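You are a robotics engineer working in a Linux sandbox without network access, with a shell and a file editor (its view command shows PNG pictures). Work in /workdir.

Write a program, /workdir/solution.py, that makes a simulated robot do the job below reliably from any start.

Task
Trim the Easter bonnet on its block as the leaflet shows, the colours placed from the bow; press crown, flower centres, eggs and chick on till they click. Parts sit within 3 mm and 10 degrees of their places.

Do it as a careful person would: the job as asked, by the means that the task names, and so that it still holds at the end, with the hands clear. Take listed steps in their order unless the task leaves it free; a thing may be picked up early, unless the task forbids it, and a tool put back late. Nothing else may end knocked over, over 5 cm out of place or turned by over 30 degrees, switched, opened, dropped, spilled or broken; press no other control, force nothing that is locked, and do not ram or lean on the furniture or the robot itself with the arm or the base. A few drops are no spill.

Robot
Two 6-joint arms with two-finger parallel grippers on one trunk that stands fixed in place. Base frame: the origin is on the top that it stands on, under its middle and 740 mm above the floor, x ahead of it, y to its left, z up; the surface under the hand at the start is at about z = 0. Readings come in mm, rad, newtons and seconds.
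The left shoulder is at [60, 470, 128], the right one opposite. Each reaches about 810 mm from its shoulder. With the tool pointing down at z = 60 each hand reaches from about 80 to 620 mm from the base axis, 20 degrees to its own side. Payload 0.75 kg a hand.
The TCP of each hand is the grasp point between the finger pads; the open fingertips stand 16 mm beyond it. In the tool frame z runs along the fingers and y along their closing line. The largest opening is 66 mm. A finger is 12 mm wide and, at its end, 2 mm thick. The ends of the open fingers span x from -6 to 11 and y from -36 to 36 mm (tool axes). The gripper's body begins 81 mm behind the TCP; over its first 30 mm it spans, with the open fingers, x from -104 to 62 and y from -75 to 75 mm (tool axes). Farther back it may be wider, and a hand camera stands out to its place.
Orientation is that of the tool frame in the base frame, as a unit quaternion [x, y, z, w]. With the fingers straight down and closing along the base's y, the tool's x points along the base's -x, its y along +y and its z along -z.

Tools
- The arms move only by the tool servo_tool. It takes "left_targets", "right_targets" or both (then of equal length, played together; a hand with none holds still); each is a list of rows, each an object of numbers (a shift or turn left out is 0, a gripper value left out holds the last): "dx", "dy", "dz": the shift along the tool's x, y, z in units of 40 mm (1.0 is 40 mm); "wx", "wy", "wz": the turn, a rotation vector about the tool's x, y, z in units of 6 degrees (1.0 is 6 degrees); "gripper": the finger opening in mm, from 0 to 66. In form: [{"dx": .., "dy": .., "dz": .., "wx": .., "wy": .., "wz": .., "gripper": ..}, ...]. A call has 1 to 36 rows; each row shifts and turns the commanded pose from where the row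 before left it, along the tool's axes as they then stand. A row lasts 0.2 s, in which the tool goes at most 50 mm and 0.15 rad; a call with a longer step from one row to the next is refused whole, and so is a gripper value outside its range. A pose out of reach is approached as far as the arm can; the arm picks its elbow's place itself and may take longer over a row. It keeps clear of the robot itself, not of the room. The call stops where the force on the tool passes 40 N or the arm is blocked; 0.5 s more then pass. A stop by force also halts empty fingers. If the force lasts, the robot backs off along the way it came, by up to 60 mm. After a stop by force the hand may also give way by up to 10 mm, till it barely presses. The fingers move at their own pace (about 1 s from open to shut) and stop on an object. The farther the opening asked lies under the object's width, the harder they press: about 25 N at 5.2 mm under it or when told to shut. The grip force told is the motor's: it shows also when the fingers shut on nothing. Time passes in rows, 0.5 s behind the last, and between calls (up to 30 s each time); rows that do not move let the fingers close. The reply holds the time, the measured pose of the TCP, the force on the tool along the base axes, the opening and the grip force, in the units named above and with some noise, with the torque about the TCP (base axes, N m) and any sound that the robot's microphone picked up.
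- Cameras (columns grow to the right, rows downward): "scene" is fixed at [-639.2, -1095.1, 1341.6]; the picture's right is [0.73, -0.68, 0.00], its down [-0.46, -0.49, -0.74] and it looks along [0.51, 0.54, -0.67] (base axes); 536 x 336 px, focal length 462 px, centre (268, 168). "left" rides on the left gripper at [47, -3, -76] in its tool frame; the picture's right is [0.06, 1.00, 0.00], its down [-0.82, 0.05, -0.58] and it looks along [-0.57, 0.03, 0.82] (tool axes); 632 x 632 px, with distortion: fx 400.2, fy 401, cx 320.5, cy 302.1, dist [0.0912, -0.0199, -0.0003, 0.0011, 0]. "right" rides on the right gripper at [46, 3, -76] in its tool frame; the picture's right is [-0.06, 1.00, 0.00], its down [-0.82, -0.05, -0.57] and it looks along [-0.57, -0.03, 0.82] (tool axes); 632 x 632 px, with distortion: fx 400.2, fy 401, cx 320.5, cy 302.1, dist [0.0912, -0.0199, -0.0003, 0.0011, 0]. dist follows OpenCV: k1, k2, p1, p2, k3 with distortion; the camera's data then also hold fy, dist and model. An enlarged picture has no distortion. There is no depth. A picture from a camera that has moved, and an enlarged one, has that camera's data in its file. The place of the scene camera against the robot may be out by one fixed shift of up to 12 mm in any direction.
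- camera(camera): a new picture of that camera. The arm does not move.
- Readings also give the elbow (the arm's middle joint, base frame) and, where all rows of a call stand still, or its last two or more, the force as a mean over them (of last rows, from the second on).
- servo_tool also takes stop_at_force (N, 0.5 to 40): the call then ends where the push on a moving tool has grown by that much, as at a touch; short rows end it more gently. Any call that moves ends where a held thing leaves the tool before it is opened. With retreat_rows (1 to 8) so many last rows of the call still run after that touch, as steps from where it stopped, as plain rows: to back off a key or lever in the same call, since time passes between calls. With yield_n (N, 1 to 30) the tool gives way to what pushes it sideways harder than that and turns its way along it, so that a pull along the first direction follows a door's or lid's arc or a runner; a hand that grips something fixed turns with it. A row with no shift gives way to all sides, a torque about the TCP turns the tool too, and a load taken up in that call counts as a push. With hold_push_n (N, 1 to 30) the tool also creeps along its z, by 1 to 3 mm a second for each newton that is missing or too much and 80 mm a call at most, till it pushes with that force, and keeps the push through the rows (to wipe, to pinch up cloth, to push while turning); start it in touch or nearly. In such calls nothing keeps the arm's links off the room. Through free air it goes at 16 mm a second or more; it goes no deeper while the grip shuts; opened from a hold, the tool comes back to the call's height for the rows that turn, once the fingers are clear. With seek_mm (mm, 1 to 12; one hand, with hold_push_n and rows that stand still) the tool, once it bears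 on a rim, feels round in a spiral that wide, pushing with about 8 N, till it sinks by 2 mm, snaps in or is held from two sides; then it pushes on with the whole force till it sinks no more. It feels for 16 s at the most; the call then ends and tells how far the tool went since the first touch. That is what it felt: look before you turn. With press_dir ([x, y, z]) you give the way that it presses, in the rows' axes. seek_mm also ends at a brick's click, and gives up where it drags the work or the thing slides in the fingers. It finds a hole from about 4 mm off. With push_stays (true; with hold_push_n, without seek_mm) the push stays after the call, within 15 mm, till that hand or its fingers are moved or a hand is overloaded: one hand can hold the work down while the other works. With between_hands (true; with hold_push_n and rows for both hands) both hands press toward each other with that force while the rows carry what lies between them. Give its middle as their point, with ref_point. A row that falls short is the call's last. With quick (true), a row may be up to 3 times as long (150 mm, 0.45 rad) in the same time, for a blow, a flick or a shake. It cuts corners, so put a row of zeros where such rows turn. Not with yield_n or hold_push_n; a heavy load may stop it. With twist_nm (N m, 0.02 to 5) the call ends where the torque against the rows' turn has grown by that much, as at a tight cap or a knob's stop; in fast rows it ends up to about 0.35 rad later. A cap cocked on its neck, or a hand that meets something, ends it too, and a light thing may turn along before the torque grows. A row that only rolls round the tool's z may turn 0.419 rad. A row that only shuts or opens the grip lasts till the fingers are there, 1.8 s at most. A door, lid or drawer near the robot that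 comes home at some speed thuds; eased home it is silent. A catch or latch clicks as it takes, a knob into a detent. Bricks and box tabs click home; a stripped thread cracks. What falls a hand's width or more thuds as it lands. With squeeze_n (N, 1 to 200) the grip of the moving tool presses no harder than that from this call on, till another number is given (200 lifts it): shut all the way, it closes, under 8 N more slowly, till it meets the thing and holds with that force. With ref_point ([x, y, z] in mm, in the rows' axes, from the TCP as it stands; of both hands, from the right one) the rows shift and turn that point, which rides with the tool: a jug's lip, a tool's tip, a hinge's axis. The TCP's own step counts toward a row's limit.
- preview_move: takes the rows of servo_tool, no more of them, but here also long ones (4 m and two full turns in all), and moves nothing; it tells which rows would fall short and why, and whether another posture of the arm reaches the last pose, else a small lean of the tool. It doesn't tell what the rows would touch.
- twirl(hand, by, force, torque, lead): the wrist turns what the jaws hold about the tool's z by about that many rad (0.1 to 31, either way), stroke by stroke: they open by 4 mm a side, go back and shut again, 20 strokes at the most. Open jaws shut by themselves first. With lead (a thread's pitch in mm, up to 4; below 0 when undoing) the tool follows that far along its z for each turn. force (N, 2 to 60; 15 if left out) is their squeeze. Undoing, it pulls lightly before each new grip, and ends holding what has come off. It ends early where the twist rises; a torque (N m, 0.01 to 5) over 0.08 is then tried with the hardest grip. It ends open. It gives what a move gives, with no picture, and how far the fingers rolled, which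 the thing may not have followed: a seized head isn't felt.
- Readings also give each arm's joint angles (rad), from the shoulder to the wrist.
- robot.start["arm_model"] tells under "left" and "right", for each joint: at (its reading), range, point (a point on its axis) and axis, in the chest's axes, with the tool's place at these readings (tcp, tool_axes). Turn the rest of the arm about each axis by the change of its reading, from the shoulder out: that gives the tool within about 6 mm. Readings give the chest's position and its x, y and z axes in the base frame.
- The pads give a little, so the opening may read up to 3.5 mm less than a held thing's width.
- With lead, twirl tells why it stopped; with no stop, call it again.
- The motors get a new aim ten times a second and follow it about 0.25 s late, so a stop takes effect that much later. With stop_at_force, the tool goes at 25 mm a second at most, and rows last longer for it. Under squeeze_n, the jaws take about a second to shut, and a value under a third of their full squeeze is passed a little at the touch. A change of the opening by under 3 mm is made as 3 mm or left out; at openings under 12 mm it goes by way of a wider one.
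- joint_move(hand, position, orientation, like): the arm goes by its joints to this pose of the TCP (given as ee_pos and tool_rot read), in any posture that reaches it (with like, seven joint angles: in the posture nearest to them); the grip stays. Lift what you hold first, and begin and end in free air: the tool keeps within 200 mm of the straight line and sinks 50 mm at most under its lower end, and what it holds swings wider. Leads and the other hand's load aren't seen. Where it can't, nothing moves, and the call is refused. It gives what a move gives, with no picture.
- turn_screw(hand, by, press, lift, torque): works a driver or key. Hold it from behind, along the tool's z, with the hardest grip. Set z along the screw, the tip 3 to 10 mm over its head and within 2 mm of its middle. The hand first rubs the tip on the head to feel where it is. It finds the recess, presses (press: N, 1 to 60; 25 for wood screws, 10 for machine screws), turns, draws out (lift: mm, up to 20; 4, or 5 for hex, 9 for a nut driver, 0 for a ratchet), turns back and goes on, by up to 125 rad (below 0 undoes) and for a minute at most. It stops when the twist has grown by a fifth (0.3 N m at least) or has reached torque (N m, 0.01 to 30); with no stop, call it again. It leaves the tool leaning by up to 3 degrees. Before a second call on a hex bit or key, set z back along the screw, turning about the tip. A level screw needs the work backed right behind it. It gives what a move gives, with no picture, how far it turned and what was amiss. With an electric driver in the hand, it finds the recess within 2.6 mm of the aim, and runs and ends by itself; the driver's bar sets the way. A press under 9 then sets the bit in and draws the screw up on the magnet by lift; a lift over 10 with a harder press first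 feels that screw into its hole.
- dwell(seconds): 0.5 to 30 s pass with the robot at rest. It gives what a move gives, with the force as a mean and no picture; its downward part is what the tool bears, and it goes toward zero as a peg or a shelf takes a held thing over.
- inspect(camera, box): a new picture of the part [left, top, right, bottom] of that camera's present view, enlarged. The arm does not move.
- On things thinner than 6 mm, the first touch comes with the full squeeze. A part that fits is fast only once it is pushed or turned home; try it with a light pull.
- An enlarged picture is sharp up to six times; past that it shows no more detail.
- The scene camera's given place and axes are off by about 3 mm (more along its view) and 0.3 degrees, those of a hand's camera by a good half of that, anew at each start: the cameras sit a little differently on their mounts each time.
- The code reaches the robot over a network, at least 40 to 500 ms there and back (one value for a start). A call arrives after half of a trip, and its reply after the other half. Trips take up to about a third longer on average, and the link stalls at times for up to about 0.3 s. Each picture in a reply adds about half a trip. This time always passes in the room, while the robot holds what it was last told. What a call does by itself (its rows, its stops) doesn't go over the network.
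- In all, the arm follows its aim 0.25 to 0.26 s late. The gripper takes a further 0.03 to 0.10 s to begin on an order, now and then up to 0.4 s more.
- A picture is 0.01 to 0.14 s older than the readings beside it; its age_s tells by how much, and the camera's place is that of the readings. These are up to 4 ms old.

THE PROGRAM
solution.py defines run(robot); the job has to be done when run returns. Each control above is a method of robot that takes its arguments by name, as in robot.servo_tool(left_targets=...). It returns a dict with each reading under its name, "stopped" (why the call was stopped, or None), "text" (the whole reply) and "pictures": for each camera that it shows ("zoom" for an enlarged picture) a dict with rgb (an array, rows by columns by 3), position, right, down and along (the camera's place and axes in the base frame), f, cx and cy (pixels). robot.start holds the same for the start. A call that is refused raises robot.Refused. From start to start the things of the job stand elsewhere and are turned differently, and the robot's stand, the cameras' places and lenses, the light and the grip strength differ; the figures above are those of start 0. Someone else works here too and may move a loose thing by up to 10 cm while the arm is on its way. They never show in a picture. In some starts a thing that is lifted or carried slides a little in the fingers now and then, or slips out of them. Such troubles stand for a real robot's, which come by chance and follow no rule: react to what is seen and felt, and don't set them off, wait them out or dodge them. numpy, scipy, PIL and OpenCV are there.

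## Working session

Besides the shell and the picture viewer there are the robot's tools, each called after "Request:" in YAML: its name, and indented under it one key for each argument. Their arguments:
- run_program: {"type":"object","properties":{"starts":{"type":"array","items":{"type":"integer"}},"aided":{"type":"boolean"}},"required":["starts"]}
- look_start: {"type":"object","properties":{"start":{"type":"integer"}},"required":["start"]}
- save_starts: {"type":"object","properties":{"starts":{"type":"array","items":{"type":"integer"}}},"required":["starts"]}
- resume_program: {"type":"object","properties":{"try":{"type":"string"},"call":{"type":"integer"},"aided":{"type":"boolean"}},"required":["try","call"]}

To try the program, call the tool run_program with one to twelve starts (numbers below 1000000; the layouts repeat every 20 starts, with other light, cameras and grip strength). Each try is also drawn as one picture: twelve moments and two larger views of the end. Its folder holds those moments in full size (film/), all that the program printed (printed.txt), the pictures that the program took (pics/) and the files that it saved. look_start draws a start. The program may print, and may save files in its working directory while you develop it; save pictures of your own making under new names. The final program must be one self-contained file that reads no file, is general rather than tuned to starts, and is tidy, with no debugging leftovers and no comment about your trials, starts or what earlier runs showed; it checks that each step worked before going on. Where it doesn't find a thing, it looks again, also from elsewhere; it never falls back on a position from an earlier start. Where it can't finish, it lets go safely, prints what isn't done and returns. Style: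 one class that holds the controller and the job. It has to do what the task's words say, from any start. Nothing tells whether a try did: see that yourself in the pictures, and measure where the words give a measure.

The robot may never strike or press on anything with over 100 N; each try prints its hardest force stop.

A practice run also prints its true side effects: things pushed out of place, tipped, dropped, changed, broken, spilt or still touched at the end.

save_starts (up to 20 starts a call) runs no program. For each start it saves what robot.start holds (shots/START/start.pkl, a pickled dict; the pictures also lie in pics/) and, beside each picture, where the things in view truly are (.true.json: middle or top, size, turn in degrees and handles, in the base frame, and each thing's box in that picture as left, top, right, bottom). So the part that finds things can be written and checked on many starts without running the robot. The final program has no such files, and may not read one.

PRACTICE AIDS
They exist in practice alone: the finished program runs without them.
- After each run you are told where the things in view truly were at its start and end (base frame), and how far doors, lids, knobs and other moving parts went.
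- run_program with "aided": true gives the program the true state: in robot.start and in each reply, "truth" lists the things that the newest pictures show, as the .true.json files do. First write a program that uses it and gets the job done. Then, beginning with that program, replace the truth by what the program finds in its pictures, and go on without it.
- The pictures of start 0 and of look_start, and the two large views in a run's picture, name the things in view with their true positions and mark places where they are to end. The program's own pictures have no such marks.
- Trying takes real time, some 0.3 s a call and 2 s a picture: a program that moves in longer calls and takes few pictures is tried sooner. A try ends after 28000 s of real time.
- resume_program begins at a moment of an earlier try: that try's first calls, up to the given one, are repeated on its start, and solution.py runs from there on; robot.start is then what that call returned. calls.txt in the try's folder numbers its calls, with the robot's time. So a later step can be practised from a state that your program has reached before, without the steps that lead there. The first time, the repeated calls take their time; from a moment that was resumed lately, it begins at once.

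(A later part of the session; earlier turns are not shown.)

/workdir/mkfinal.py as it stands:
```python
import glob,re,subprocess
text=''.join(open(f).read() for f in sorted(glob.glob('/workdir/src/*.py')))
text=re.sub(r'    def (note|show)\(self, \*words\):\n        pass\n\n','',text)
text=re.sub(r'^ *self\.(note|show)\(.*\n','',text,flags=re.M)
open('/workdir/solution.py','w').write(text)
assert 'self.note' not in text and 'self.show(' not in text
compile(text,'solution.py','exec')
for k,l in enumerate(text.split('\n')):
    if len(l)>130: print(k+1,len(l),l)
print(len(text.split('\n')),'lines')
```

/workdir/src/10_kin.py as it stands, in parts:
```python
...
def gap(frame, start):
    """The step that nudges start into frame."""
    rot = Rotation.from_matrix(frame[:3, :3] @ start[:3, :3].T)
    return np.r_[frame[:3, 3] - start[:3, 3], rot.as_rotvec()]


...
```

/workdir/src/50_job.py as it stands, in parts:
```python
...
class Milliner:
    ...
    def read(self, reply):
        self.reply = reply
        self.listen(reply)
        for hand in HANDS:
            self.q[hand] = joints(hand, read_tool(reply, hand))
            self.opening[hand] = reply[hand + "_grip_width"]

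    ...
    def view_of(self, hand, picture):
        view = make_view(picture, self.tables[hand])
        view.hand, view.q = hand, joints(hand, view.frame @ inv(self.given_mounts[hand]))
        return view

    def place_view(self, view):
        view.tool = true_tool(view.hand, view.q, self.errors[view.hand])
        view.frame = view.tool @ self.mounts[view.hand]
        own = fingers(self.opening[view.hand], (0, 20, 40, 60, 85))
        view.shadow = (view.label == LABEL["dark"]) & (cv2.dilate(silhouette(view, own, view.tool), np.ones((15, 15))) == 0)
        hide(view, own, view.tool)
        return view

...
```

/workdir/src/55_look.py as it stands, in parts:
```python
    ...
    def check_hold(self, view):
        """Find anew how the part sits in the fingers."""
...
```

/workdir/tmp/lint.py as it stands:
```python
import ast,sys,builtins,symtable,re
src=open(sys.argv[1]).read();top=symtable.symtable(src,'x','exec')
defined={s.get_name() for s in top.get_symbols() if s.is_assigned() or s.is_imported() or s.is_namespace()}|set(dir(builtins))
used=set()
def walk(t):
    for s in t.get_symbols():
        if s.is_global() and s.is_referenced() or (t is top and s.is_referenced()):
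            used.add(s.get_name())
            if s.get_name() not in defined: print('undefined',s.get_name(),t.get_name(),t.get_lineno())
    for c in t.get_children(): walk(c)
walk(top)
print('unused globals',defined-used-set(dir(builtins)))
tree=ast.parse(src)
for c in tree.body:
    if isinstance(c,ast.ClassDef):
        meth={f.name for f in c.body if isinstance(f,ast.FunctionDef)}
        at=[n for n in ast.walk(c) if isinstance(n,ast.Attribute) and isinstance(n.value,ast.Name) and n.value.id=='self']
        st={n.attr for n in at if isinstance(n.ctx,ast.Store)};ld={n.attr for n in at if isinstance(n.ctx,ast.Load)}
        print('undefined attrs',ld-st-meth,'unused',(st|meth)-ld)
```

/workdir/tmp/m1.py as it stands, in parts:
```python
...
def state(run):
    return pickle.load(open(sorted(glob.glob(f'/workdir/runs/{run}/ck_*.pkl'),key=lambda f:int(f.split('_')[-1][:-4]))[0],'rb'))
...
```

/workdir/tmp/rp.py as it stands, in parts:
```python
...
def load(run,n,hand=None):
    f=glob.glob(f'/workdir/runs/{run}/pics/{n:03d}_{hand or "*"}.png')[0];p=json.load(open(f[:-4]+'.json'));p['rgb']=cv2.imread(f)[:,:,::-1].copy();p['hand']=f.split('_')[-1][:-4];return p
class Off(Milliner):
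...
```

```bash
cd /workdir && cat tmp/rp.py | head -40; cat > tmp/b8.py <<'EOF'
exec(open('/workdir/tmp/bench.py').read())
import copy
n=0
for f in sorted(glob.glob('/workdir/runs/072_*/printed.txt'))[int(sys.argv[1])::4]:
    dr=os.path.dirname(f);run=dr.split('/')[-1];L=open(f).read().split('\n')
    if not glob.glob(dr+'/ck_*'): continue
    st=state(run)
    for i,l in enumerate(L):
        g=re.match(r'\s*\[(\d+) \d+s .\] hold (\S+) (\S+) \[(.*?)\]',l)
        if not g or not os.path.exists(f'{dr}/v_{g[1]}.pkl'): continue
        d=pickle.load(open(f'{dr}/v_{g[1]}.pkl','rb'));t=d['held']
        if t is None or (t.kind not in('egg','centre') and i%7): continue
        m=Off.__new__(Off);m.__dict__.update(st);p=d['pic'];p['rgb']=cv2.imdecode(d['png'],1);m.opening=d['opening'];m.hand=d['hand'];m.held=t
        m.note=lambda *a:None;m.show=lambda *a:None
        old=t.hold.copy()
        try: m.check_hold(m.place_view(m.view_of(m.hand,p)));e=''
        except RuntimeError as x: e=str(x)
        new=gap(t.hold,old)*[1,1,1,57,57,57];was=np.array(g[4].split(),float);n+=1
        if np.abs(new-was).max()>1.2 or e: print(run,g[1],t.kind,g[2],g[3],was,'->',round(t.hold_quality,2),new.round(1),e,flush=True)
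print(n,'holds')
EOF
nproc; for k in 0 1 2 3; do timeout 500 python tmp/b8.py $k > tmp/b8_$k.txt 2>&1 & done; wait; cat tmp/b8_*.txt
```

```text
# offline: rebuild the surveyed state of an unaided run from its pictures
import sys,os
exec(open('/workdir/tmp/m1.py').read().split("if __name__")[0])
def load(run,n,hand=None):
    f=glob.glob(f'/workdir/runs/{run}/pics/{n:03d}_{hand or "*"}.png')[0];p=json.load(open(f[:-4]+'.json'));p['rgb']=cv2.imread(f)[:,:,::-1].copy();p['hand']=f.split('_')[-1][:-4];return p
class Off(Milliner):
    def note(s,*w): print(*[np.round(x,2) if isinstance(x,(float,np.ndarray)) else x for x in w])
    def jump(s,q): pass
    def follow(s,*a,**k): pass
    def picture(s): return s.queue[s.hand].pop(0)
def surveyed(run,given):
    f=f'/workdir/tmp/sv_{run}.pkl';m=Off.__new__(Off)
    if os.path.exists(f): m.__dict__.update(pickle.load(open(f,'rb')));return m
    m.q={h:np.zeros(6) for h in HANDS};m.opening={h:66. for h in HANDS};m.tables={};m.errors={h:np.zeros(len(ERROR_SPREAD)) for h in HANDS}
    m.failed=[];m.held=None;m.given_mounts=given;m.mounts=dict(given);m.queue={h:pics(run,h) for h in HANDS}
    m.survey();pickle.dump(m.__dict__,open(f,'wb'));return m
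def view(m,run,n,opening=66.):
    p=load(run,n);m.hand=p['hand'];m.opening[m.hand]=opening;return m.place_view(m.view_of(m.hand,p))
def drawn(view,fits,box=None,sc=1):
    im=cv2.resize(np.clip(view.rgb[:,:,::-1]/SHADES*1.3,0,255).astype(np.uint8),None,fx=sc,fy=sc,interpolation=cv2.INTER_CUBIC)
    for form,frame in fits:
        P=[outline(view,s,frame)[0] for s in form.solids.values()]+[r[0][facing(view,r,frame)] for r in form.creases]
        for u in project(view,carry(frame,np.vstack(P))): cv2.circle(im,tuple(int(v) for v in np.clip((u+.5)*sc,-999,9999)),1,(0,0,255),-1)
    return im[box[1]*sc:box[3]*sc,box[0]*sc:box[2]*sc] if box else im
def sheet(ims,cols):
    ims=list(ims)
    while len(ims)%cols: ims.append(ims[0]*0)
    cv2.imwrite('/workdir/tmp/m.png',np.vstack([np.hstack(ims[k:k+cols]) for k in range(0,len(ims),cols)]))
def given_of(start):
    s=pickle.load(open(f'/workdir/shots/{start}/start.pkl','rb'));return {h:inv(read_tool(s,h))@given_frame(s['pictures'][h]) for h in HANDS}
PAL=np.array([(133,122,106),(255,255,255),(255,160,60),(160,0,90),(220,130,190),(180,130,255),(0,0,255),(0,120,255),(30,60,110),(90,150,210),(140,220,230),(0,220,255),(0,110,0),(0,230,90),(0,0,0)],np.uint8)
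def labelled(v,box,sc=2): return cv2.resize(PAL[v.label][box[1]:box[3],box[0]:box[2]],None,fx=sc,fy=sc,interpolation=cv2.INTER_NEAREST)
2
072_start20 81 egg 0.66 0.91 [ -1.05   1.02   1.33   0.24 -39.46   4.47] -> 0.67 [  0.3   0.1  -1.9 -16.3  -1.4  -2.6] 
072_start30 915 centre 0.7 0.96 [ -8.75  -0.3   -7.03  -0.21 -37.46   0.41] -> 0.91 [ 0.1 -0.  -0.4  0.1 -0.1 -0.1] 
072_start30 947 centre 0.69 0.95 [-1.1   0.18 -3.19 -1.05 -7.76 -0.81] -> 0.87 [ 0.1  0.1 -0.3 -0.2 -0.   0.3] 
072_start30 961 centre 0.73 0.96 [-1.36  0.25 -2.39 -1.04 -7.43 -1.9 ] -> 0.88 [-0.1  0.   0.3  0.1  0.2  0.2] 
072_start41 774 centre 0.71 0.97 [-2.15  0.35  0.8  -0.83 -4.11 -0.01] -> 0.85 [ 0.  -0.1 -0.7  0.3 -0.7  0.3] 
072_start41 872 egg 0.68 0.96 [ 0.47 -0.5  -1.21 -1.02 -2.28  2.46] -> 0.77 [ 0.5  1.5 -1.7 -7.3 -3.1 -2.3] 
072_start41 874 egg 0.58 0.95 [ 0.27 -0.07 -0.68 -0.39 -0.68 -0.29] -> 0.69 [-0.1  1.7 -1.2 -4.9 -2.4 -1. ] 
072_start41 877 egg 0.51 0.96 [ 0.53  0.06 -0.35 -0.34  1.14  0.66] -> 0.66 [-0.2  1.7 -1.1 -5.1 -2.2 -0.5] 
119 holds
072_start26 683 centre 0.72 0.97 [ 0.11  0.05 -0.46 -0.07 -0.3   0.29] -> 0.84 [-0.2  0.2 -0.4 -4.4 -3.6 -3.1] 
072_start26 813 centre 0.71 0.95 [-1.86  0.3   1.2  -0.23 -3.61 -0.51] -> 0.86 [-0.1  0.1  0.4 -0.2  0.1 -0.1] 
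072_start32 831 centre 0.62 0.94 [-2.41  0.06  1.74 -0.1  -3.69  0.12] -> 0.9 [-0.1  0.   0.1 -0.1  0.   0.2] 
072_start32 1203 egg 0.71 0.97 [-1.83  0.02  1.02 -0.14 -2.76 -0.11] -> 0.88 [-0.1  0.3 -0.1 -0.9 -0.4 -1.1] 
072_start44 906 centre 0.65 0.96 [-1.4   0.12 -3.28 -0.59 -8.74 -2.17] -> 0.85 [ 0.1  0.  -0.4 -0.1 -0.1  0.2] 
072_start44 921 centre 0.59 0.96 [-2.27  0.85  1.05 -1.36 -4.12 -1.66] -> 0.8 [-0.2 -0.   1.3  0.4  2.4 -0.6] 
187 holds
072_start27 487 centre 0.92 0.96 [-0.26 -0.06 -0.25  0.07 -3.05 -0.83] -> 0.84 [-0.1  0.  -0.5 -0.3 -2.5  0.8] 
072_start27 520 centre 0.74 0.97 [ -8.98   0.48  -6.55  -1.   -37.29  -2.24] -> 0.9 [ 0.1 -0.  -0.3  0.  -0.1  0.6] 
072_start27 647 centre 0.62 0.95 [-2.59  1.45  0.23 -1.15 -5.46 -2.02] -> 0.64 [ 2.3  1.   1.3  0.2 10.1 -2.1] 
072_start27 680 centre 0.67 0.95 [-2.11 -0.46  1.9   1.13 -2.86  0.18] -> 0.88 [-0.1  0.   0.2 -0.1 -0.1 -0.3] 
072_start27 712 egg 0.75 0.92 [-3.37 -2.16  1.25  1.67 60.38 -1.72] -> 0.67 [-4.  -2.   3.1 10.2 -0.   1.9] 
072_start33 624 centre 0.7 0.95 [-1.84  0.67  1.33 -1.68 -2.64 -1.5 ] -> 0.9 [ 0.1 -0.  -0.3  0.1  0.   0.5] 
072_start33 811 centre 0.6 0.98 [ -8.03   0.43  -8.17  -2.42 -38.13  -0.93] -> 0.63 [-0.1 -0.3 -0.   0.9 -0.2  0.1] 
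072_start33 875 centre 0.61 0.97 [ -9.59   0.23  -6.2    0.23 -39.1   -0.77] -> 0.82 [ 0.1 -0.1 -0.4  0.1 -0.1  0. ] 
072_start33 946 centre 0.63 0.95 [-2.29  0.27  0.66 -0.85 -4.88  0.22] -> 0.91 [ 0.1  0.1 -0.6 -0.3 -0.4 -0. ] 
123 holds
072_start28 1029 centre 0.64 0.96 [ -8.24   0.35  -7.32  -0.1  -35.12  -0.73] -> 0.91 [-0.1  0.1  0.2 -0.  -0.   0.7] 
072_start28 1092 centre 0.73 0.96 [ -8.68   0.05  -7.86  -0.39 -37.73  -0.73] -> 0.9 [ 0.2  0.  -0.7 -0.  -0.2 -0.1] 
072_start28 1132 centre 0.56 0.96 [-2.44  0.67  1.3  -1.57 -4.09 -0.56] -> 0.77 [ 0.1 -0.1 -0.5  0.1 -0.2 -0.1] 
072_start28 1257 egg 0.74 0.94 [-0.01  0.05 -0.21 -0.16 -0.27  0.15] -> 0.8 [-0.1 -0.4 -0.1  1.1 -0.3  2.1] 
072_start35 888 centre 0.92 0.97 [-0.12 -0.06 -0.38  0.23 -2.22 -0.83] -> 0.87 [-0.2 -0.1 -0.4  0.2 -3.6 -1.2] 
072_start35 920 centre 0.8 0.95 [-2.37  0.8   1.91 -1.89 -3.27 -1.22] -> 0.89 [ 0.  -0.  -0.1  0.  -0.   0.3] 
072_start51 253 leaf 0.27 0.96 [-4.87  1.26 -1.4  -0.22 -8.79  1.97] -> 0.71 [0. 0. 0. 0. 0. 0.] the part isn't in the fingers as it was
072_start51 820 centre 0.72 0.96 [ 0.07  0.06 -0.3   0.2   0.26  0.61] -> 0.84 [-0.  -0.2 -0.7  4.8 -1.9  1.9] 
178 holds
```

```bash
cd /workdir && python mkfinal.py && python tmp/lint.py solution.py && cp -r src old/src_k && cp solution.py old/solution_075.py
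```

```text
2146 lines
unused globals {'run'}
undefined attrs set() unused {'work', '__init__'}
```

Request:
run_program:
  starts: [212,213,214,215,216,217,218,219,220,221,222,223]

```text
start 212: the program ran to its end; ended at 3658 s after 1475 calls; force stops 0; side effects: none; picture: runs/076_start212/film.png
truly, at the start (base frame, mm): wooden hat block middle [294.0, 90.0, 34.0], turned -90.0 degrees; bonnet brim middle [257.0, 284.0, 13.0], turned -92.0 degrees; lilac hatband middle [434.0, 192.0, 7.0], turned 64.0 degrees; yarn nest middle [420.0, 369.0, 7.0], turned -42.0 degrees; felt leaf ring middle [134.0, -44.0, 6.0], turned -111.0 degrees; large pink flower middle [272.0, -43.0, 9.0], turned -93.0 degrees; small purple flower middle [418.0, -343.0, 9.0], turned 4.0 degrees; felt leaf ring middle [203.0, -138.0, 6.0], turned -73.0 degrees; large lilac flower middle [40.0, -263.0, 9.0], turned -89.0 degrees; small white flower middle [-16.0, -102.0, 9.0], turned -118.0 degrees; felt leaf ring middle [215.0, -276.0, 6.0], turned -56.0 degrees; large purple flower middle [151.0, 95.0, 9.0], turned 63.0 degrees; small pink flower middle [435.0, -245.0, 9.0], turned -159.0 degrees; bonnet crown middle [263.0, 449.0, 26.0], turned -109.0 degrees; felt chick middle [362.0, 463.0, 12.0], turned -146.0 degrees; flower centre middle [487.0, 54.0, 8.0], turned 4.0 degrees
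truly, at the end (base frame, mm): bonnet brim middle [293.0, 91.0, 53.0], turned -88.0 degrees; lilac hatband middle [293.0, 92.0, 50.0], turned 39.0 degrees; yarn nest middle [293.0, 92.0, 86.0], turned -41.0 degrees; felt leaf ring middle [354.0, 117.0, 49.0], turned -87.0 degrees; large pink flower middle [284.0, 27.0, 55.0], turned -57.0 degrees; small purple flower middle [284.0, 26.0, 58.0], turned 93.0 degrees; felt leaf ring middle [284.0, 27.0, 49.0], turned -87.0 degrees; large lilac flower middle [354.0, 117.0, 55.0], turned -116.0 degrees; small white flower middle [354.0, 117.0, 58.0], turned -86.0 degrees; felt leaf ring middle [241.0, 132.0, 49.0], turned 153.0 degrees; large purple flower middle [241.0, 132.0, 55.0], turned 63.0 degrees; small pink flower middle [240.0, 132.0, 58.0], turned -147.0 degrees; bonnet crown middle [293.0, 91.0, 69.0], turned -110.0 degrees; felt chick middle [293.0, 91.0, 103.0], turned -89.0 degrees; flower centre middle [241.0, 132.0, 65.0], turned -61.0 degrees; blue felt egg middle [232.0, 66.0, 60.0], turned -4.0 degrees

start 213: the program ran to its end; ended at 3292 s after 1437 calls; force stops 0; side effects: none; picture: runs/076_start213/film.png
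truly, at the start (base frame, mm): wooden hat block middle [301.0, 47.0, 34.0], turned -85.0 degrees; bonnet brim middle [241.0, 282.0, 13.0], turned -115.0 degrees; lilac hatband middle [488.0, 205.0, 7.0], turned -81.0 degrees; yarn nest middle [419.0, 308.0, 7.0], turned -63.0 degrees; felt leaf ring middle [343.0, -140.0, 6.0], turned -82.0 degrees; large pink flower middle [118.0, -146.0, 9.0], turned 91.0 degrees; small purple flower middle [424.0, -250.0, 9.0], turned -141.0 degrees; felt leaf ring middle [245.0, -209.0, 6.0], turned -68.0 degrees; large lilac flower middle [349.0, -281.0, 9.0], turned -67.0 degrees; small white flower middle [130.0, -44.0, 9.0], turned -16.0 degrees; felt leaf ring middle [141.0, -304.0, 6.0], turned -47.0 degrees; large purple flower middle [132.0, 42.0, 9.0], turned 38.0 degrees; small pink flower middle [423.0, -179.0, 9.0], turned -34.0 degrees; bonnet crown middle [430.0, 111.0, 26.0], turned -91.0 degrees; felt chick middle [447.0, 389.0, 12.0], turned 75.0 degrees; flower centre middle [504.0, 52.0, 8.0], turned 119.0 degrees
truly, at the end (base frame, mm): bonnet brim middle [302.0, 47.0, 53.0], turned -118.0 degrees; lilac hatband middle [302.0, 47.0, 50.0], turned -97.0 degrees; yarn nest middle [302.0, 47.0, 86.0], turned -55.0 degrees; felt leaf ring middle [261.0, -5.0, 49.0], turned -58.0 degrees; large pink flower middle [261.0, -4.0, 55.0], turned 93.0 degrees; small purple flower middle [261.0, -5.0, 58.0], turned -117.0 degrees; felt leaf ring middle [367.0, 38.0, 49.0], turned -117.0 degrees; large lilac flower middle [368.0, 38.0, 55.0], turned 30.0 degrees; small white flower middle [367.0, 38.0, 58.0], turned 3.0 degrees; felt leaf ring middle [277.0, 109.0, 49.0], turned -179.0 degrees; large purple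 flower middle [277.0, 109.0, 55.0], turned -28.0 degrees; small pink flower middle [277.0, 108.0, 58.0], turned -118.0 degrees; bonnet crown middle [302.0, 47.0, 69.0], turned -91.0 degrees; felt chick middle [302.0, 47.0, 103.0], turned -116.0 degrees; flower centre middle [367.0, 38.0, 65.0], turned 48.0 degrees; blue felt egg middle [236.0, 56.0, 60.0], turned -133.0 degrees

start 214: the program ran to its end; ended at 2735 s after 1262 calls; force stops 0; side effects: none; picture: runs/076_start214/film.png
truly, at the start (base frame, mm): wooden hat block middle [345.0, 129.0, 34.0], turned -91.0 degrees; bonnet brim middle [247.0, 333.0, 13.0], turned -84.0 degrees; lilac hatband middle [434.0, 305.0, 7.0], turned -66.0 degrees; yarn nest middle [425.0, 471.0, 7.0], turned -19.0 degrees; felt leaf ring middle [167.0, 90.0, 6.0], turned 102.0 degrees; large pink flower middle [326.0, -135.0, 9.0], turned -67.0 degrees; small purple flower middle [407.0, -205.0, 9.0], turned -76.0 degrees; felt leaf ring middle [191.0, -74.0, 6.0], turned 171.0 degrees; large lilac flower middle [408.0, -135.0, 9.0], turned 17.0 degrees; small white flower middle [81.0, 68.0, 9.0], turned 41.0 degrees; felt leaf ring middle [59.0, -112.0, 6.0], turned -97.0 degrees; large purple flower middle [279.0, -2.0, 9.0], turned -19.0 degrees; small pink flower middle [171.0, -171.0, 9.0], turned -27.0 degrees; bonnet crown middle [482.0, 170.0, 26.0], turned -77.0 degrees; felt chick middle [435.0, 369.0, 12.0], turned -128.0 degrees; flower centre middle [389.0, -67.0, 8.0], turned 57.0 degrees
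truly, at the end (base frame, mm): bonnet brim middle [347.0, 128.0, 53.0], turned -92.0 degrees; lilac hatband middle [347.0, 129.0, 50.0], turned -66.0 degrees; yarn nest middle [347.0, 128.0, 86.0], turned -17.0 degrees; felt leaf ring middle [333.0, 64.0, 49.0], turned 88.0 degrees; large pink flower middle [332.0, 65.0, 55.0], turned -129.0 degrees; small purple flower middle [333.0, 64.0, 58.0], turned 88.0 degrees; felt leaf ring middle [409.0, 149.0, 49.0], turned 88.0 degrees; large lilac flower middle [409.0, 149.0, 55.0], turned -4.0 degrees; small white flower middle [410.0, 149.0, 58.0], turned 86.0 degrees; felt leaf ring middle [298.0, 173.0, 49.0], turned 28.0 degrees; large purple flower middle [298.0, 173.0, 55.0], turned -122.0 degrees; small pink flower middle [298.0, 173.0, 58.0], turned 146.0 degrees; bonnet crown middle [347.0, 128.0, 69.0], turned -80.0 degrees; felt chick middle [347.0, 128.0, 103.0], turned -95.0 degrees; flower centre middle [410.0, 148.0, 65.0], turned -70.0 degrees; blue felt egg middle [284.0, 108.0, 60.0], turned -44.0 degrees

start 215: the program ran to its end; ended at 2957 s after 1412 calls; force stops 0; side effects: none; picture: runs/076_start215/film.png
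truly, at the start (base frame, mm): wooden hat block middle [354.0, 43.0, 34.0], turned -93.0 degrees; bonnet brim middle [233.0, 258.0, 13.0], turned 179.0 degrees; lilac hatband middle [486.0, 251.0, 7.0], turned -79.0 degrees; yarn nest middle [357.0, 412.0, 7.0], turned -81.0 degrees; felt leaf ring middle [194.0, -32.0, 6.0], turned -117.0 degrees; large pink flower middle [343.0, -234.0, 9.0], turned -94.0 degrees; small purple flower middle [353.0, -80.0, 9.0], turned -126.0 degrees; felt leaf ring middle [245.0, -201.0, 6.0], turned -88.0 degrees; large lilac flower middle [374.0, -350.0, 9.0], turned 98.0 degrees; small white flower middle [121.0, -29.0, 9.0], turned -165.0 degrees; felt leaf ring middle [92.0, -198.0, 6.0], turned -179.0 degrees; large purple flower middle [422.0, -193.0, 9.0], turned 125.0 degrees; small pink flower middle [466.0, -374.0, 9.0], turned -147.0 degrees; bonnet crown middle [491.0, 93.0, 26.0], turned 16.0 degrees; felt chick middle [391.0, 297.0, 12.0], turned 167.0 degrees; flower centre middle [416.0, -119.0, 8.0], turned 32.0 degrees
truly, at the end (base frame, mm): wooden hat block middle [354.0, 43.0, 34.0], turned -93.0 degrees; bonnet brim middle [354.0, 44.0, 53.0], turned -177.0 degrees; lilac hatband middle [354.0, 43.0, 50.0], turned -112.0 degrees; yarn nest middle [353.0, 44.0, 86.0], turned -76.0 degrees; felt leaf ring middle [288.0, 51.0, 49.0], turned -174.0 degrees; large pink flower middle [288.0, 51.0, 55.0], turned -23.0 degrees; small purple flower middle [288.0, 51.0, 58.0], turned -114.0 degrees; felt leaf ring middle [380.0, -18.0, 49.0], turned -117.0 degrees; large lilac flower middle [380.0, -17.0, 55.0], turned -30.0 degrees; small white flower middle [380.0, -17.0, 58.0], turned 120.0 degrees; felt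 leaf ring middle [393.0, 96.0, 49.0], turned -176.0 degrees; large purple flower middle [393.0, 96.0, 55.0], turned 154.0 degrees; small pink flower middle [393.0, 96.0, 58.0], turned -116.0 degrees; bonnet crown middle [354.0, 44.0, 69.0], turned 22.0 degrees; felt chick middle [354.0, 44.0, 103.0], turned -174.0 degrees; flower centre middle [288.0, 51.0, 65.0], turned -59.0 degrees

start 216: the program ran to its end; ended at 2440 s after 1113 calls; force stops 0; side effects: none; picture: runs/076_start216/film.png
truly, at the start (base frame, mm): wooden hat block middle [329.0, 236.0, 34.0], turned -96.0 degrees; bonnet brim middle [281.0, 443.0, 13.0], turned -94.0 degrees; lilac hatband middle [466.0, 391.0, 7.0], turned -90.0 degrees; yarn nest middle [434.0, 547.0, 7.0], turned 65.0 degrees; felt leaf ring middle [131.0, -18.0, 6.0], turned 110.0 degrees; large pink flower middle [316.0, 10.0, 9.0], turned -76.0 degrees; small purple flower middle [410.0, -34.0, 9.0], turned -51.0 degrees; felt leaf ring middle [77.0, 162.0, 6.0], turned 125.0 degrees; large lilac flower middle [340.0, -67.0, 9.0], turned -75.0 degrees; small white flower middle [379.0, 113.0, 9.0], turned -172.0 degrees; felt leaf ring middle [165.0, -130.0, 6.0], turned 64.0 degrees; large purple flower middle [295.0, 102.0, 9.0], turned -74.0 degrees; small pink flower middle [192.0, 119.0, 9.0], turned -65.0 degrees; bonnet crown middle [470.0, 294.0, 26.0], turned -91.0 degrees; felt chick middle [303.0, 603.0, 12.0], turned -110.0 degrees; flower centre middle [509.0, 509.0, 8.0], turned 77.0 degrees
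truly, at the end (base frame, mm): bonnet brim middle [329.0, 236.0, 53.0], turned -92.0 degrees; lilac hatband middle [330.0, 236.0, 50.0], turned -91.0 degrees; yarn nest middle [329.0, 237.0, 86.0], turned 60.0 degrees; felt leaf ring middle [393.0, 257.0, 49.0], turned 88.0 degrees; large pink flower middle [315.0, 172.0, 55.0], turned -61.0 degrees; small purple flower middle [316.0, 171.0, 58.0], turned -91.0 degrees; felt leaf ring middle [316.0, 172.0, 49.0], turned 148.0 degrees; large lilac flower middle [393.0, 257.0, 55.0], turned -1.0 degrees; small white flower middle [393.0, 257.0, 58.0], turned 148.0 degrees; felt leaf ring middle [281.0, 281.0, 49.0], turned 88.0 degrees; large purple flower middle [281.0, 281.0, 55.0], turned -63.0 degrees; small pink flower middle [281.0, 281.0, 58.0], turned -93.0 degrees; bonnet crown middle [329.0, 236.0, 69.0], turned -93.0 degrees; felt chick middle [329.0, 236.0, 103.0], turned -95.0 degrees; flower centre middle [316.0, 172.0, 65.0], turned -135.0 degrees; blue felt egg middle [267.0, 216.0, 60.0], turned 94.0 degrees

start 217: the program ran to its end; ended at 3178 s after 1277 calls; force stops 0; side effects: none; picture: runs/076_start217/film.png
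truly, at the start (base frame, mm): wooden hat block middle [321.0, 341.0, 34.0], turned -84.0 degrees; bonnet brim middle [323.0, 538.0, 13.0], turned -90.0 degrees; lilac hatband middle [484.0, 558.0, 7.0], turned 95.0 degrees; yarn nest middle [385.0, 753.0, 7.0], turned -152.0 degrees; felt leaf ring middle [155.0, 247.0, 6.0], turned -74.0 degrees; large pink flower middle [63.0, 175.0, 9.0], turned -77.0 degrees; small purple flower middle [463.0, -53.0, 9.0], turned -157.0 degrees; felt leaf ring middle [225.0, 155.0, 6.0], turned -85.0 degrees; large lilac flower middle [384.0, -20.0, 9.0], turned -9.0 degrees; small white flower middle [423.0, 184.0, 9.0], turned -81.0 degrees; felt leaf ring middle [166.0, 15.0, 6.0], turned -19.0 degrees; large purple flower middle [332.0, 168.0, 9.0], turned -76.0 degrees; small pink flower middle [308.0, 48.0, 9.0], turned -154.0 degrees; bonnet crown middle [479.0, 409.0, 26.0], turned -79.0 degrees; felt chick middle [482.0, 678.0, 12.0], turned 24.0 degrees; flower centre middle [202.0, 432.0, 8.0], turned 121.0 degrees
truly, at the end (base frame, mm): bonnet brim middle [321.0, 341.0, 53.0], turned -91.0 degrees; lilac hatband middle [321.0, 341.0, 50.0], turned 117.0 degrees; yarn nest middle [321.0, 341.0, 86.0], turned -150.0 degrees; felt leaf ring middle [383.0, 363.0, 49.0], turned -91.0 degrees; large pink flower middle [307.0, 276.0, 55.0], turned -62.0 degrees; small purple flower middle [308.0, 276.0, 58.0], turned -151.0 degrees; felt leaf ring middle [307.0, 276.0, 49.0], turned -91.0 degrees; large lilac flower middle [383.0, 362.0, 55.0], turned 178.0 degrees; small white flower middle [383.0, 362.0, 58.0], turned -92.0 degrees; felt leaf ring middle [271.0, 385.0, 49.0], turned -93.0 degrees; large purple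 flower middle [271.0, 385.0, 55.0], turned -61.0 degrees; small pink flower middle [271.0, 385.0, 58.0], turned -151.0 degrees; bonnet crown middle [321.0, 341.0, 69.0], turned -85.0 degrees; felt chick middle [321.0, 341.0, 103.0], turned -95.0 degrees; flower centre middle [271.0, 385.0, 65.0], turned -165.0 degrees; blue felt egg middle [258.0, 320.0, 60.0], turned -46.0 degrees

start 218: the program ran to its end; ended at 3127 s after 1390 calls; force stops 0; side effects: none; picture: runs/076_start218/film.png
truly, at the start (base frame, mm): wooden hat block middle [314.0, 238.0, 34.0], turned -99.0 degrees; bonnet brim middle [306.0, 466.0, 13.0], turned -95.0 degrees; lilac hatband middle [484.0, 522.0, 7.0], turned -105.0 degrees; yarn nest middle [439.0, 609.0, 7.0], turned -178.0 degrees; felt leaf ring middle [245.0, 77.0, 6.0], turned -83.0 degrees; large pink flower middle [365.0, -64.0, 9.0], turned -107.0 degrees; small purple flower middle [173.0, -6.0, 9.0], turned -152.0 degrees; felt leaf ring middle [239.0, -189.0, 6.0], turned -179.0 degrees; large lilac flower middle [382.0, -141.0, 9.0], turned -165.0 degrees; small white flower middle [114.0, 133.0, 9.0], turned 17.0 degrees; felt leaf ring middle [160.0, -78.0, 6.0], turned 102.0 degrees; large purple flower middle [345.0, 98.0, 9.0], turned -40.0 degrees; small pink flower middle [363.0, 24.0, 9.0], turned -171.0 degrees; bonnet crown middle [466.0, 285.0, 26.0], turned 154.0 degrees; blue felt egg middle [256.0, 9.0, 12.0], turned -159.0 degrees; flower centre middle [476.0, -39.0, 18.0], turned -5.0 degrees
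truly, at the end (base frame, mm): wooden hat block middle [313.0, 257.0, 34.0], turned -103.0 degrees; bonnet brim middle [412.0, 333.0, 38.0], turned -47.0 degrees; lilac hatband middle [411.0, 333.0, 35.0], turned -12.0 degrees; yarn nest middle [439.0, 609.0, 7.0], turned -178.0 degrees; felt leaf ring middle [447.0, 277.0, 40.0], turned -47.0 degrees; large pink flower middle [448.0, 278.0, 45.0], turned 42.0 degrees; small purple flower middle [448.0, 279.0, 48.0], turned -108.0 degrees; felt leaf ring middle [346.0, 331.0, 46.0], turned -169.0 degrees; large lilac flower middle [442.0, 390.0, 22.0], turned 162.0 degrees; small white flower middle [442.0, 390.0, 25.0], turned 73.0 degrees; felt leaf ring middle [440.0, 389.0, 17.0], turned 134.0 degrees; large purple flower middle [347.0, 332.0, 52.0], turned 41.0 degrees; small pink flower middle [348.0, 333.0, 54.0], turned -108.0 degrees; bonnet crown middle [414.0, 336.0, 54.0], turned -171.0 degrees; felt chick middle [391.0, 680.0, 12.0], turned 12.0 degrees; flower centre middle [449.0, 280.0, 56.0], turned -79.0 degrees
Not done: the orange egg isn't in its place.
Not done: the lime egg isn't in its place.
Not done: the brown nest isn't in its place.
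Not done: the gold chick isn't in its place.
Not done: the pink flower isn't in its place.
Not done: the lilac flower isn't in its place.
Not done: the purple flower isn't in its place.

start 219: the program ran to its end; ended at 5469 s after 1874 calls; force stops 0; side effects: none; picture: runs/076_start219/film.png
truly, at the start (base frame, mm): wooden hat block middle [333.0, -16.0, 34.0], turned -81.0 degrees; bonnet brim middle [218.0, 228.0, 13.0], turned 5.0 degrees; lilac hatband middle [483.0, 159.0, 7.0], turned -91.0 degrees; yarn nest middle [394.0, 301.0, 7.0], turned -82.0 degrees; felt leaf ring middle [182.0, -58.0, 6.0], turned -89.0 degrees; small purple flower middle [399.0, -254.0, 9.0], turned 54.0 degrees; felt leaf ring middle [254.0, -227.0, 6.0], turned 174.0 degrees; large lilac flower middle [322.0, -382.0, 9.0], turned 99.0 degrees; small white flower middle [340.0, -168.0, 9.0], turned -61.0 degrees; felt leaf ring middle [181.0, -333.0, 6.0], turned 147.0 degrees; large purple flower middle [475.0, -427.0, 9.0], turned -34.0 degrees; small pink flower middle [479.0, -351.0, 9.0], turned -26.0 degrees; bonnet crown middle [399.0, 135.0, 26.0], turned -79.0 degrees; felt chick middle [417.0, 209.0, 12.0], turned -48.0 degrees; flower centre middle [322.0, -223.0, 8.0], turned 21.0 degrees; blue felt egg middle [293.0, -250.0, 12.0], turned 18.0 degrees
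truly, at the end (base frame, mm): wooden hat block middle [334.0, -16.0, 34.0], turned -81.0 degrees; bonnet brim middle [166.0, 47.0, 17.0], turned 68.0 degrees; lilac hatband middle [166.0, 47.0, 13.0], turned 163.0 degrees; yarn nest middle [394.0, 301.0, 7.0], turned -82.0 degrees; felt leaf ring middle [171.0, -57.0, 20.0], turned -111.0 degrees; large pink flower middle [109.0, -155.0, 9.0], turned 96.0 degrees; small purple flower middle [399.0, -254.0, 9.0], turned 54.0 degrees; felt leaf ring middle [254.0, -227.0, 6.0], turned 174.0 degrees; large lilac flower middle [322.0, -382.0, 9.0], turned 99.0 degrees; small white flower middle [340.0, -168.0, 9.0], turned -61.0 degrees; felt leaf ring middle [181.0, -333.0, 6.0], turned 147.0 degrees; large purple flower middle [475.0, -427.0, 9.0], turned -34.0 degrees; small pink flower middle [479.0, -351.0, 9.0], turned -26.0 degrees; bonnet crown middle [166.0, 48.0, 33.0], turned -172.0 degrees; felt chick middle [417.0, 209.0, 12.0], turned -48.0 degrees; flower centre middle [322.0, -223.0, 8.0], turned 21.0 degrees
Not done: the lilac band isn't in its place.
Not done: the green leaf isn't in its place.
Not done: the green leaf isn't in its place.
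Not done: the green leaf isn't in its place.
Not done: the pink large isn't in its place.
Not done: the lilac large isn't in its place.
Not done: the purple large isn't in its place.
Not done: the purple small isn't in its place.
Not done: the white small isn't in its place.
Not done: the pink small isn't in its place.
Not done: the gold centre isn't in its place.
Not done: the gold centre isn't in its place.
Not done: the gold centre isn't in its place.
Not done: the blue egg isn't in its place.
Not done: the orange egg isn't in its place.
Not done: the lime egg isn't in its place.
Not done: the brown nest isn't in its place.
Not done: the gold chick isn't in its place.
Not done: the pink flower isn't in its place.
Not done: the lilac flower isn't in its place.
Not done: the purple flower isn't in its place.

start 220: the program ran to its end; ended at 2941 s after 1377 calls; force stops 0; side effects: none; picture: runs/076_start220/film.png
truly, at the start (base frame, mm): wooden hat block middle [253.0, -27.0, 34.0], turned -89.0 degrees; bonnet brim middle [215.0, 233.0, 13.0], turned -125.0 degrees; lilac hatband middle [407.0, 189.0, 7.0], turned 14.0 degrees; yarn nest middle [430.0, 322.0, 7.0], turned -105.0 degrees; felt leaf ring middle [224.0, -180.0, 6.0], turned 130.0 degrees; large pink flower middle [371.0, -324.0, 9.0], turned 22.0 degrees; small purple flower middle [451.0, -403.0, 9.0], turned 106.0 degrees; felt leaf ring middle [225.0, -437.0, 6.0], turned -174.0 degrees; large lilac flower middle [290.0, -322.0, 9.0], turned -64.0 degrees; small white flower middle [-4.0, -188.0, 9.0], turned 127.0 degrees; felt leaf ring middle [204.0, -331.0, 6.0], turned -59.0 degrees; large purple flower middle [373.0, -243.0, 9.0], turned 76.0 degrees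; small pink flower middle [1.0, -298.0, 9.0], turned 127.0 degrees; bonnet crown middle [428.0, 85.0, 26.0], turned -80.0 degrees; felt chick middle [378.0, 415.0, 12.0], turned -18.0 degrees; flower centre middle [122.0, -133.0, 8.0], turned 3.0 degrees
truly, at the end (base frame, mm): wooden hat block middle [254.0, -26.0, 34.0], turned -89.0 degrees; bonnet brim middle [254.0, -25.0, 53.0], turned -118.0 degrees; lilac hatband middle [254.0, -25.0, 50.0], turned -13.0 degrees; yarn nest middle [254.0, -26.0, 86.0], turned -99.0 degrees; felt leaf ring middle [213.0, -76.0, 49.0], turned 119.0 degrees; large pink flower middle [213.0, -76.0, 55.0], turned 31.0 degrees; small purple flower middle [212.0, -77.0, 58.0], turned 121.0 degrees; felt leaf ring middle [230.0, 37.0, 49.0], turned -58.0 degrees; large lilac flower middle [319.0, -35.0, 55.0], turned -88.0 degrees; small white flower middle [319.0, -35.0, 58.0], turned 121.0 degrees; felt leaf ring middle [320.0, -35.0, 49.0], turned 62.0 degrees; large purple flower middle [230.0, 36.0, 55.0], turned 92.0 degrees; small pink flower middle [229.0, 37.0, 58.0], turned 2.0 degrees; bonnet crown middle [254.0, -25.0, 69.0], turned -77.0 degrees; felt chick middle [254.0, -25.0, 103.0], turned -122.0 degrees; flower centre middle [319.0, -35.0, 65.0], turned 155.0 degrees

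start 221: the program ran to its end; ended at 2909 s after 1388 calls; force stops 0; side effects: none; picture: runs/076_start221/film.png
truly, at the start (base frame, mm): wooden hat block middle [333.0, 22.0, 34.0], turned -109.0 degrees; bonnet brim middle [273.0, 273.0, 13.0], turned 158.0 degrees; lilac hatband middle [484.0, 201.0, 7.0], turned 101.0 degrees; yarn nest middle [496.0, 314.0, 7.0], turned 171.0 degrees; felt leaf ring middle [232.0, -133.0, 6.0], turned -94.0 degrees; large pink flower middle [404.0, -320.0, 9.0], turned -6.0 degrees; small purple flower middle [444.0, -392.0, 9.0], turned 35.0 degrees; felt leaf ring middle [215.0, -341.0, 6.0], turned -99.0 degrees; large lilac flower middle [292.0, -342.0, 9.0], turned 165.0 degrees; small white flower middle [154.0, -62.0, 9.0], turned -121.0 degrees; felt leaf ring middle [141.0, -223.0, 6.0], turned 149.0 degrees; large purple flower middle [307.0, -158.0, 9.0], turned -5.0 degrees; small pink flower middle [283.0, -244.0, 9.0], turned -179.0 degrees; bonnet crown middle [480.0, 63.0, 26.0], turned -98.0 degrees; flower centre middle [419.0, 244.0, 8.0], turned -168.0 degrees; blue felt egg middle [357.0, -219.0, 12.0], turned 133.0 degrees
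truly, at the end (base frame, mm): bonnet brim middle [333.0, 23.0, 53.0], turned -167.0 degrees; lilac hatband middle [332.0, 23.0, 50.0], turned 111.0 degrees; yarn nest middle [333.0, 23.0, 86.0], turned 164.0 degrees; felt leaf ring middle [267.0, 20.0, 49.0], turned -47.0 degrees; large pink flower middle [267.0, 20.0, 55.0], turned -17.0 degrees; small purple flower middle [267.0, 20.0, 58.0], turned 74.0 degrees; felt leaf ring middle [362.0, 82.0, 49.0], turned 134.0 degrees; large lilac flower middle [368.0, -32.0, 55.0], turned 161.0 degrees; small white flower middle [368.0, -32.0, 58.0], turned -106.0 degrees; felt leaf ring middle [368.0, -32.0, 49.0], turned 133.0 degrees; large purple flower middle [362.0, 82.0, 55.0], turned -76.0 degrees; small pink flower middle [362.0, 82.0, 58.0], turned 13.0 degrees; bonnet crown middle [333.0, 23.0, 69.0], turned -86.0 degrees; felt chick middle [333.0, 23.0, 103.0], turned -167.0 degrees; flower centre middle [267.0, 19.0, 65.0], turned 34.0 degrees; blue felt egg middle [297.0, 78.0, 60.0], turned -64.0 degrees

start 222: the program ran to its end; ended at 3330 s after 1515 calls; force stops 0; side effects: none; picture: runs/076_start222/film.png
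truly, at the start (base frame, mm): wooden hat block middle [339.0, 68.0, 34.0], turned -103.0 degrees; bonnet brim middle [220.0, 348.0, 13.0], turned -92.0 degrees; lilac hatband middle [449.0, 230.0, 7.0], turned -31.0 degrees; yarn nest middle [391.0, 452.0, 7.0], turned -59.0 degrees; felt leaf ring middle [194.0, -85.0, 6.0], turned -80.0 degrees; large pink flower middle [424.0, -306.0, 9.0], turned 20.0 degrees; small purple flower middle [193.0, -156.0, 9.0], turned 179.0 degrees; felt leaf ring middle [101.0, -153.0, 6.0], turned 127.0 degrees; large lilac flower middle [335.0, -262.0, 9.0], turned -73.0 degrees; small white flower middle [155.0, -344.0, 9.0], turned -75.0 degrees; felt leaf ring middle [248.0, -300.0, 6.0], turned -57.0 degrees; large purple flower middle [173.0, 29.0, 9.0], turned -15.0 degrees; small pink flower middle [346.0, -130.0, 9.0], turned -29.0 degrees; bonnet crown middle [492.0, 399.0, 26.0], turned 147.0 degrees; felt chick middle [431.0, 306.0, 12.0], turned -84.0 degrees; flower centre middle [296.0, -178.0, 8.0], turned 33.0 degrees
truly, at the end (base frame, mm): wooden hat block middle [339.0, 68.0, 34.0], turned -103.0 degrees; bonnet brim middle [339.0, 69.0, 53.0], turned -92.0 degrees; lilac hatband middle [339.0, 69.0, 50.0], turned -21.0 degrees; yarn nest middle [340.0, 70.0, 86.0], turned -74.0 degrees; felt leaf ring middle [326.0, 5.0, 49.0], turned -95.0 degrees; large pink flower middle [326.0, 5.0, 55.0], turned -4.0 degrees; small purple flower middle [325.0, 4.0, 58.0], turned -155.0 degrees; felt leaf ring middle [402.0, 90.0, 49.0], turned -152.0 degrees; large lilac flower middle [402.0, 90.0, 55.0], turned -122.0 degrees; small white flower middle [402.0, 90.0, 58.0], turned -92.0 degrees; felt leaf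 ring middle [290.0, 113.0, 49.0], turned -152.0 degrees; large purple flower middle [290.0, 113.0, 55.0], turned -2.0 degrees; small pink flower middle [290.0, 114.0, 58.0], turned -33.0 degrees; bonnet crown middle [339.0, 69.0, 69.0], turned 144.0 degrees; felt chick middle [339.0, 69.0, 103.0], turned -99.0 degrees; flower centre middle [402.0, 90.0, 65.0], turned -60.0 degrees

start 223: the program ran to its end; ended at 2777 s after 1283 calls; force stops 0; side effects: none; picture: runs/076_start223/film.png
truly, at the start (base frame, mm): wooden hat block middle [326.0, 140.0, 34.0], turned -95.0 degrees; bonnet brim middle [302.0, 361.0, 13.0], turned -106.0 degrees; lilac hatband middle [476.0, 275.0, 7.0], turned -80.0 degrees; yarn nest middle [483.0, 442.0, 7.0], turned 112.0 degrees; felt leaf ring middle [251.0, -21.0, 6.0], turned -84.0 degrees; large pink flower middle [377.0, -107.0, 9.0], turned -100.0 degrees; small purple flower middle [88.0, -86.0, 9.0], turned -65.0 degrees; felt leaf ring middle [105.0, 16.0, 6.0], turned -175.0 degrees; large lilac flower middle [352.0, -190.0, 9.0], turned 0.0 degrees; small white flower middle [417.0, -10.0, 9.0], turned 131.0 degrees; felt leaf ring middle [244.0, -231.0, 6.0], turned -159.0 degrees; large purple flower middle [335.0, -27.0, 9.0], turned -42.0 degrees; small pink flower middle [155.0, -67.0, 9.0], turned -74.0 degrees; bonnet crown middle [462.0, 188.0, 26.0], turned -80.0 degrees; felt chick middle [421.0, 554.0, 12.0], turned 96.0 degrees; flower centre middle [487.0, 349.0, 8.0], turned 132.0 degrees
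truly, at the end (base frame, mm): wooden hat block middle [326.0, 139.0, 34.0], turned -95.0 degrees; bonnet brim middle [326.0, 140.0, 53.0], turned -100.0 degrees; lilac hatband middle [326.0, 140.0, 50.0], turned -71.0 degrees; yarn nest middle [326.0, 141.0, 86.0], turned 117.0 degrees; felt leaf ring middle [303.0, 78.0, 49.0], turned -40.0 degrees; large pink flower middle [303.0, 78.0, 55.0], turned -134.0 degrees; small purple flower middle [303.0, 78.0, 58.0], turned -44.0 degrees; felt leaf ring middle [390.0, 152.0, 49.0], turned -160.0 degrees; large lilac flower middle [391.0, 152.0, 55.0], turned -10.0 degrees; small white flower middle [391.0, 152.0, 58.0], turned 20.0 degrees; felt leaf ring middle [283.0, 191.0, 49.0], turned 80.0 degrees; large purple flower middle [283.0, 191.0, 55.0], turned 110.0 degrees; small pink flower middle [283.0, 191.0, 58.0], turned -100.0 degrees; bonnet crown middle [326.0, 140.0, 69.0], turned -80.0 degrees; felt chick middle [326.0, 140.0, 103.0], turned -95.0 degrees; flower centre middle [391.0, 151.0, 65.0], turned -126.0 degrees
```

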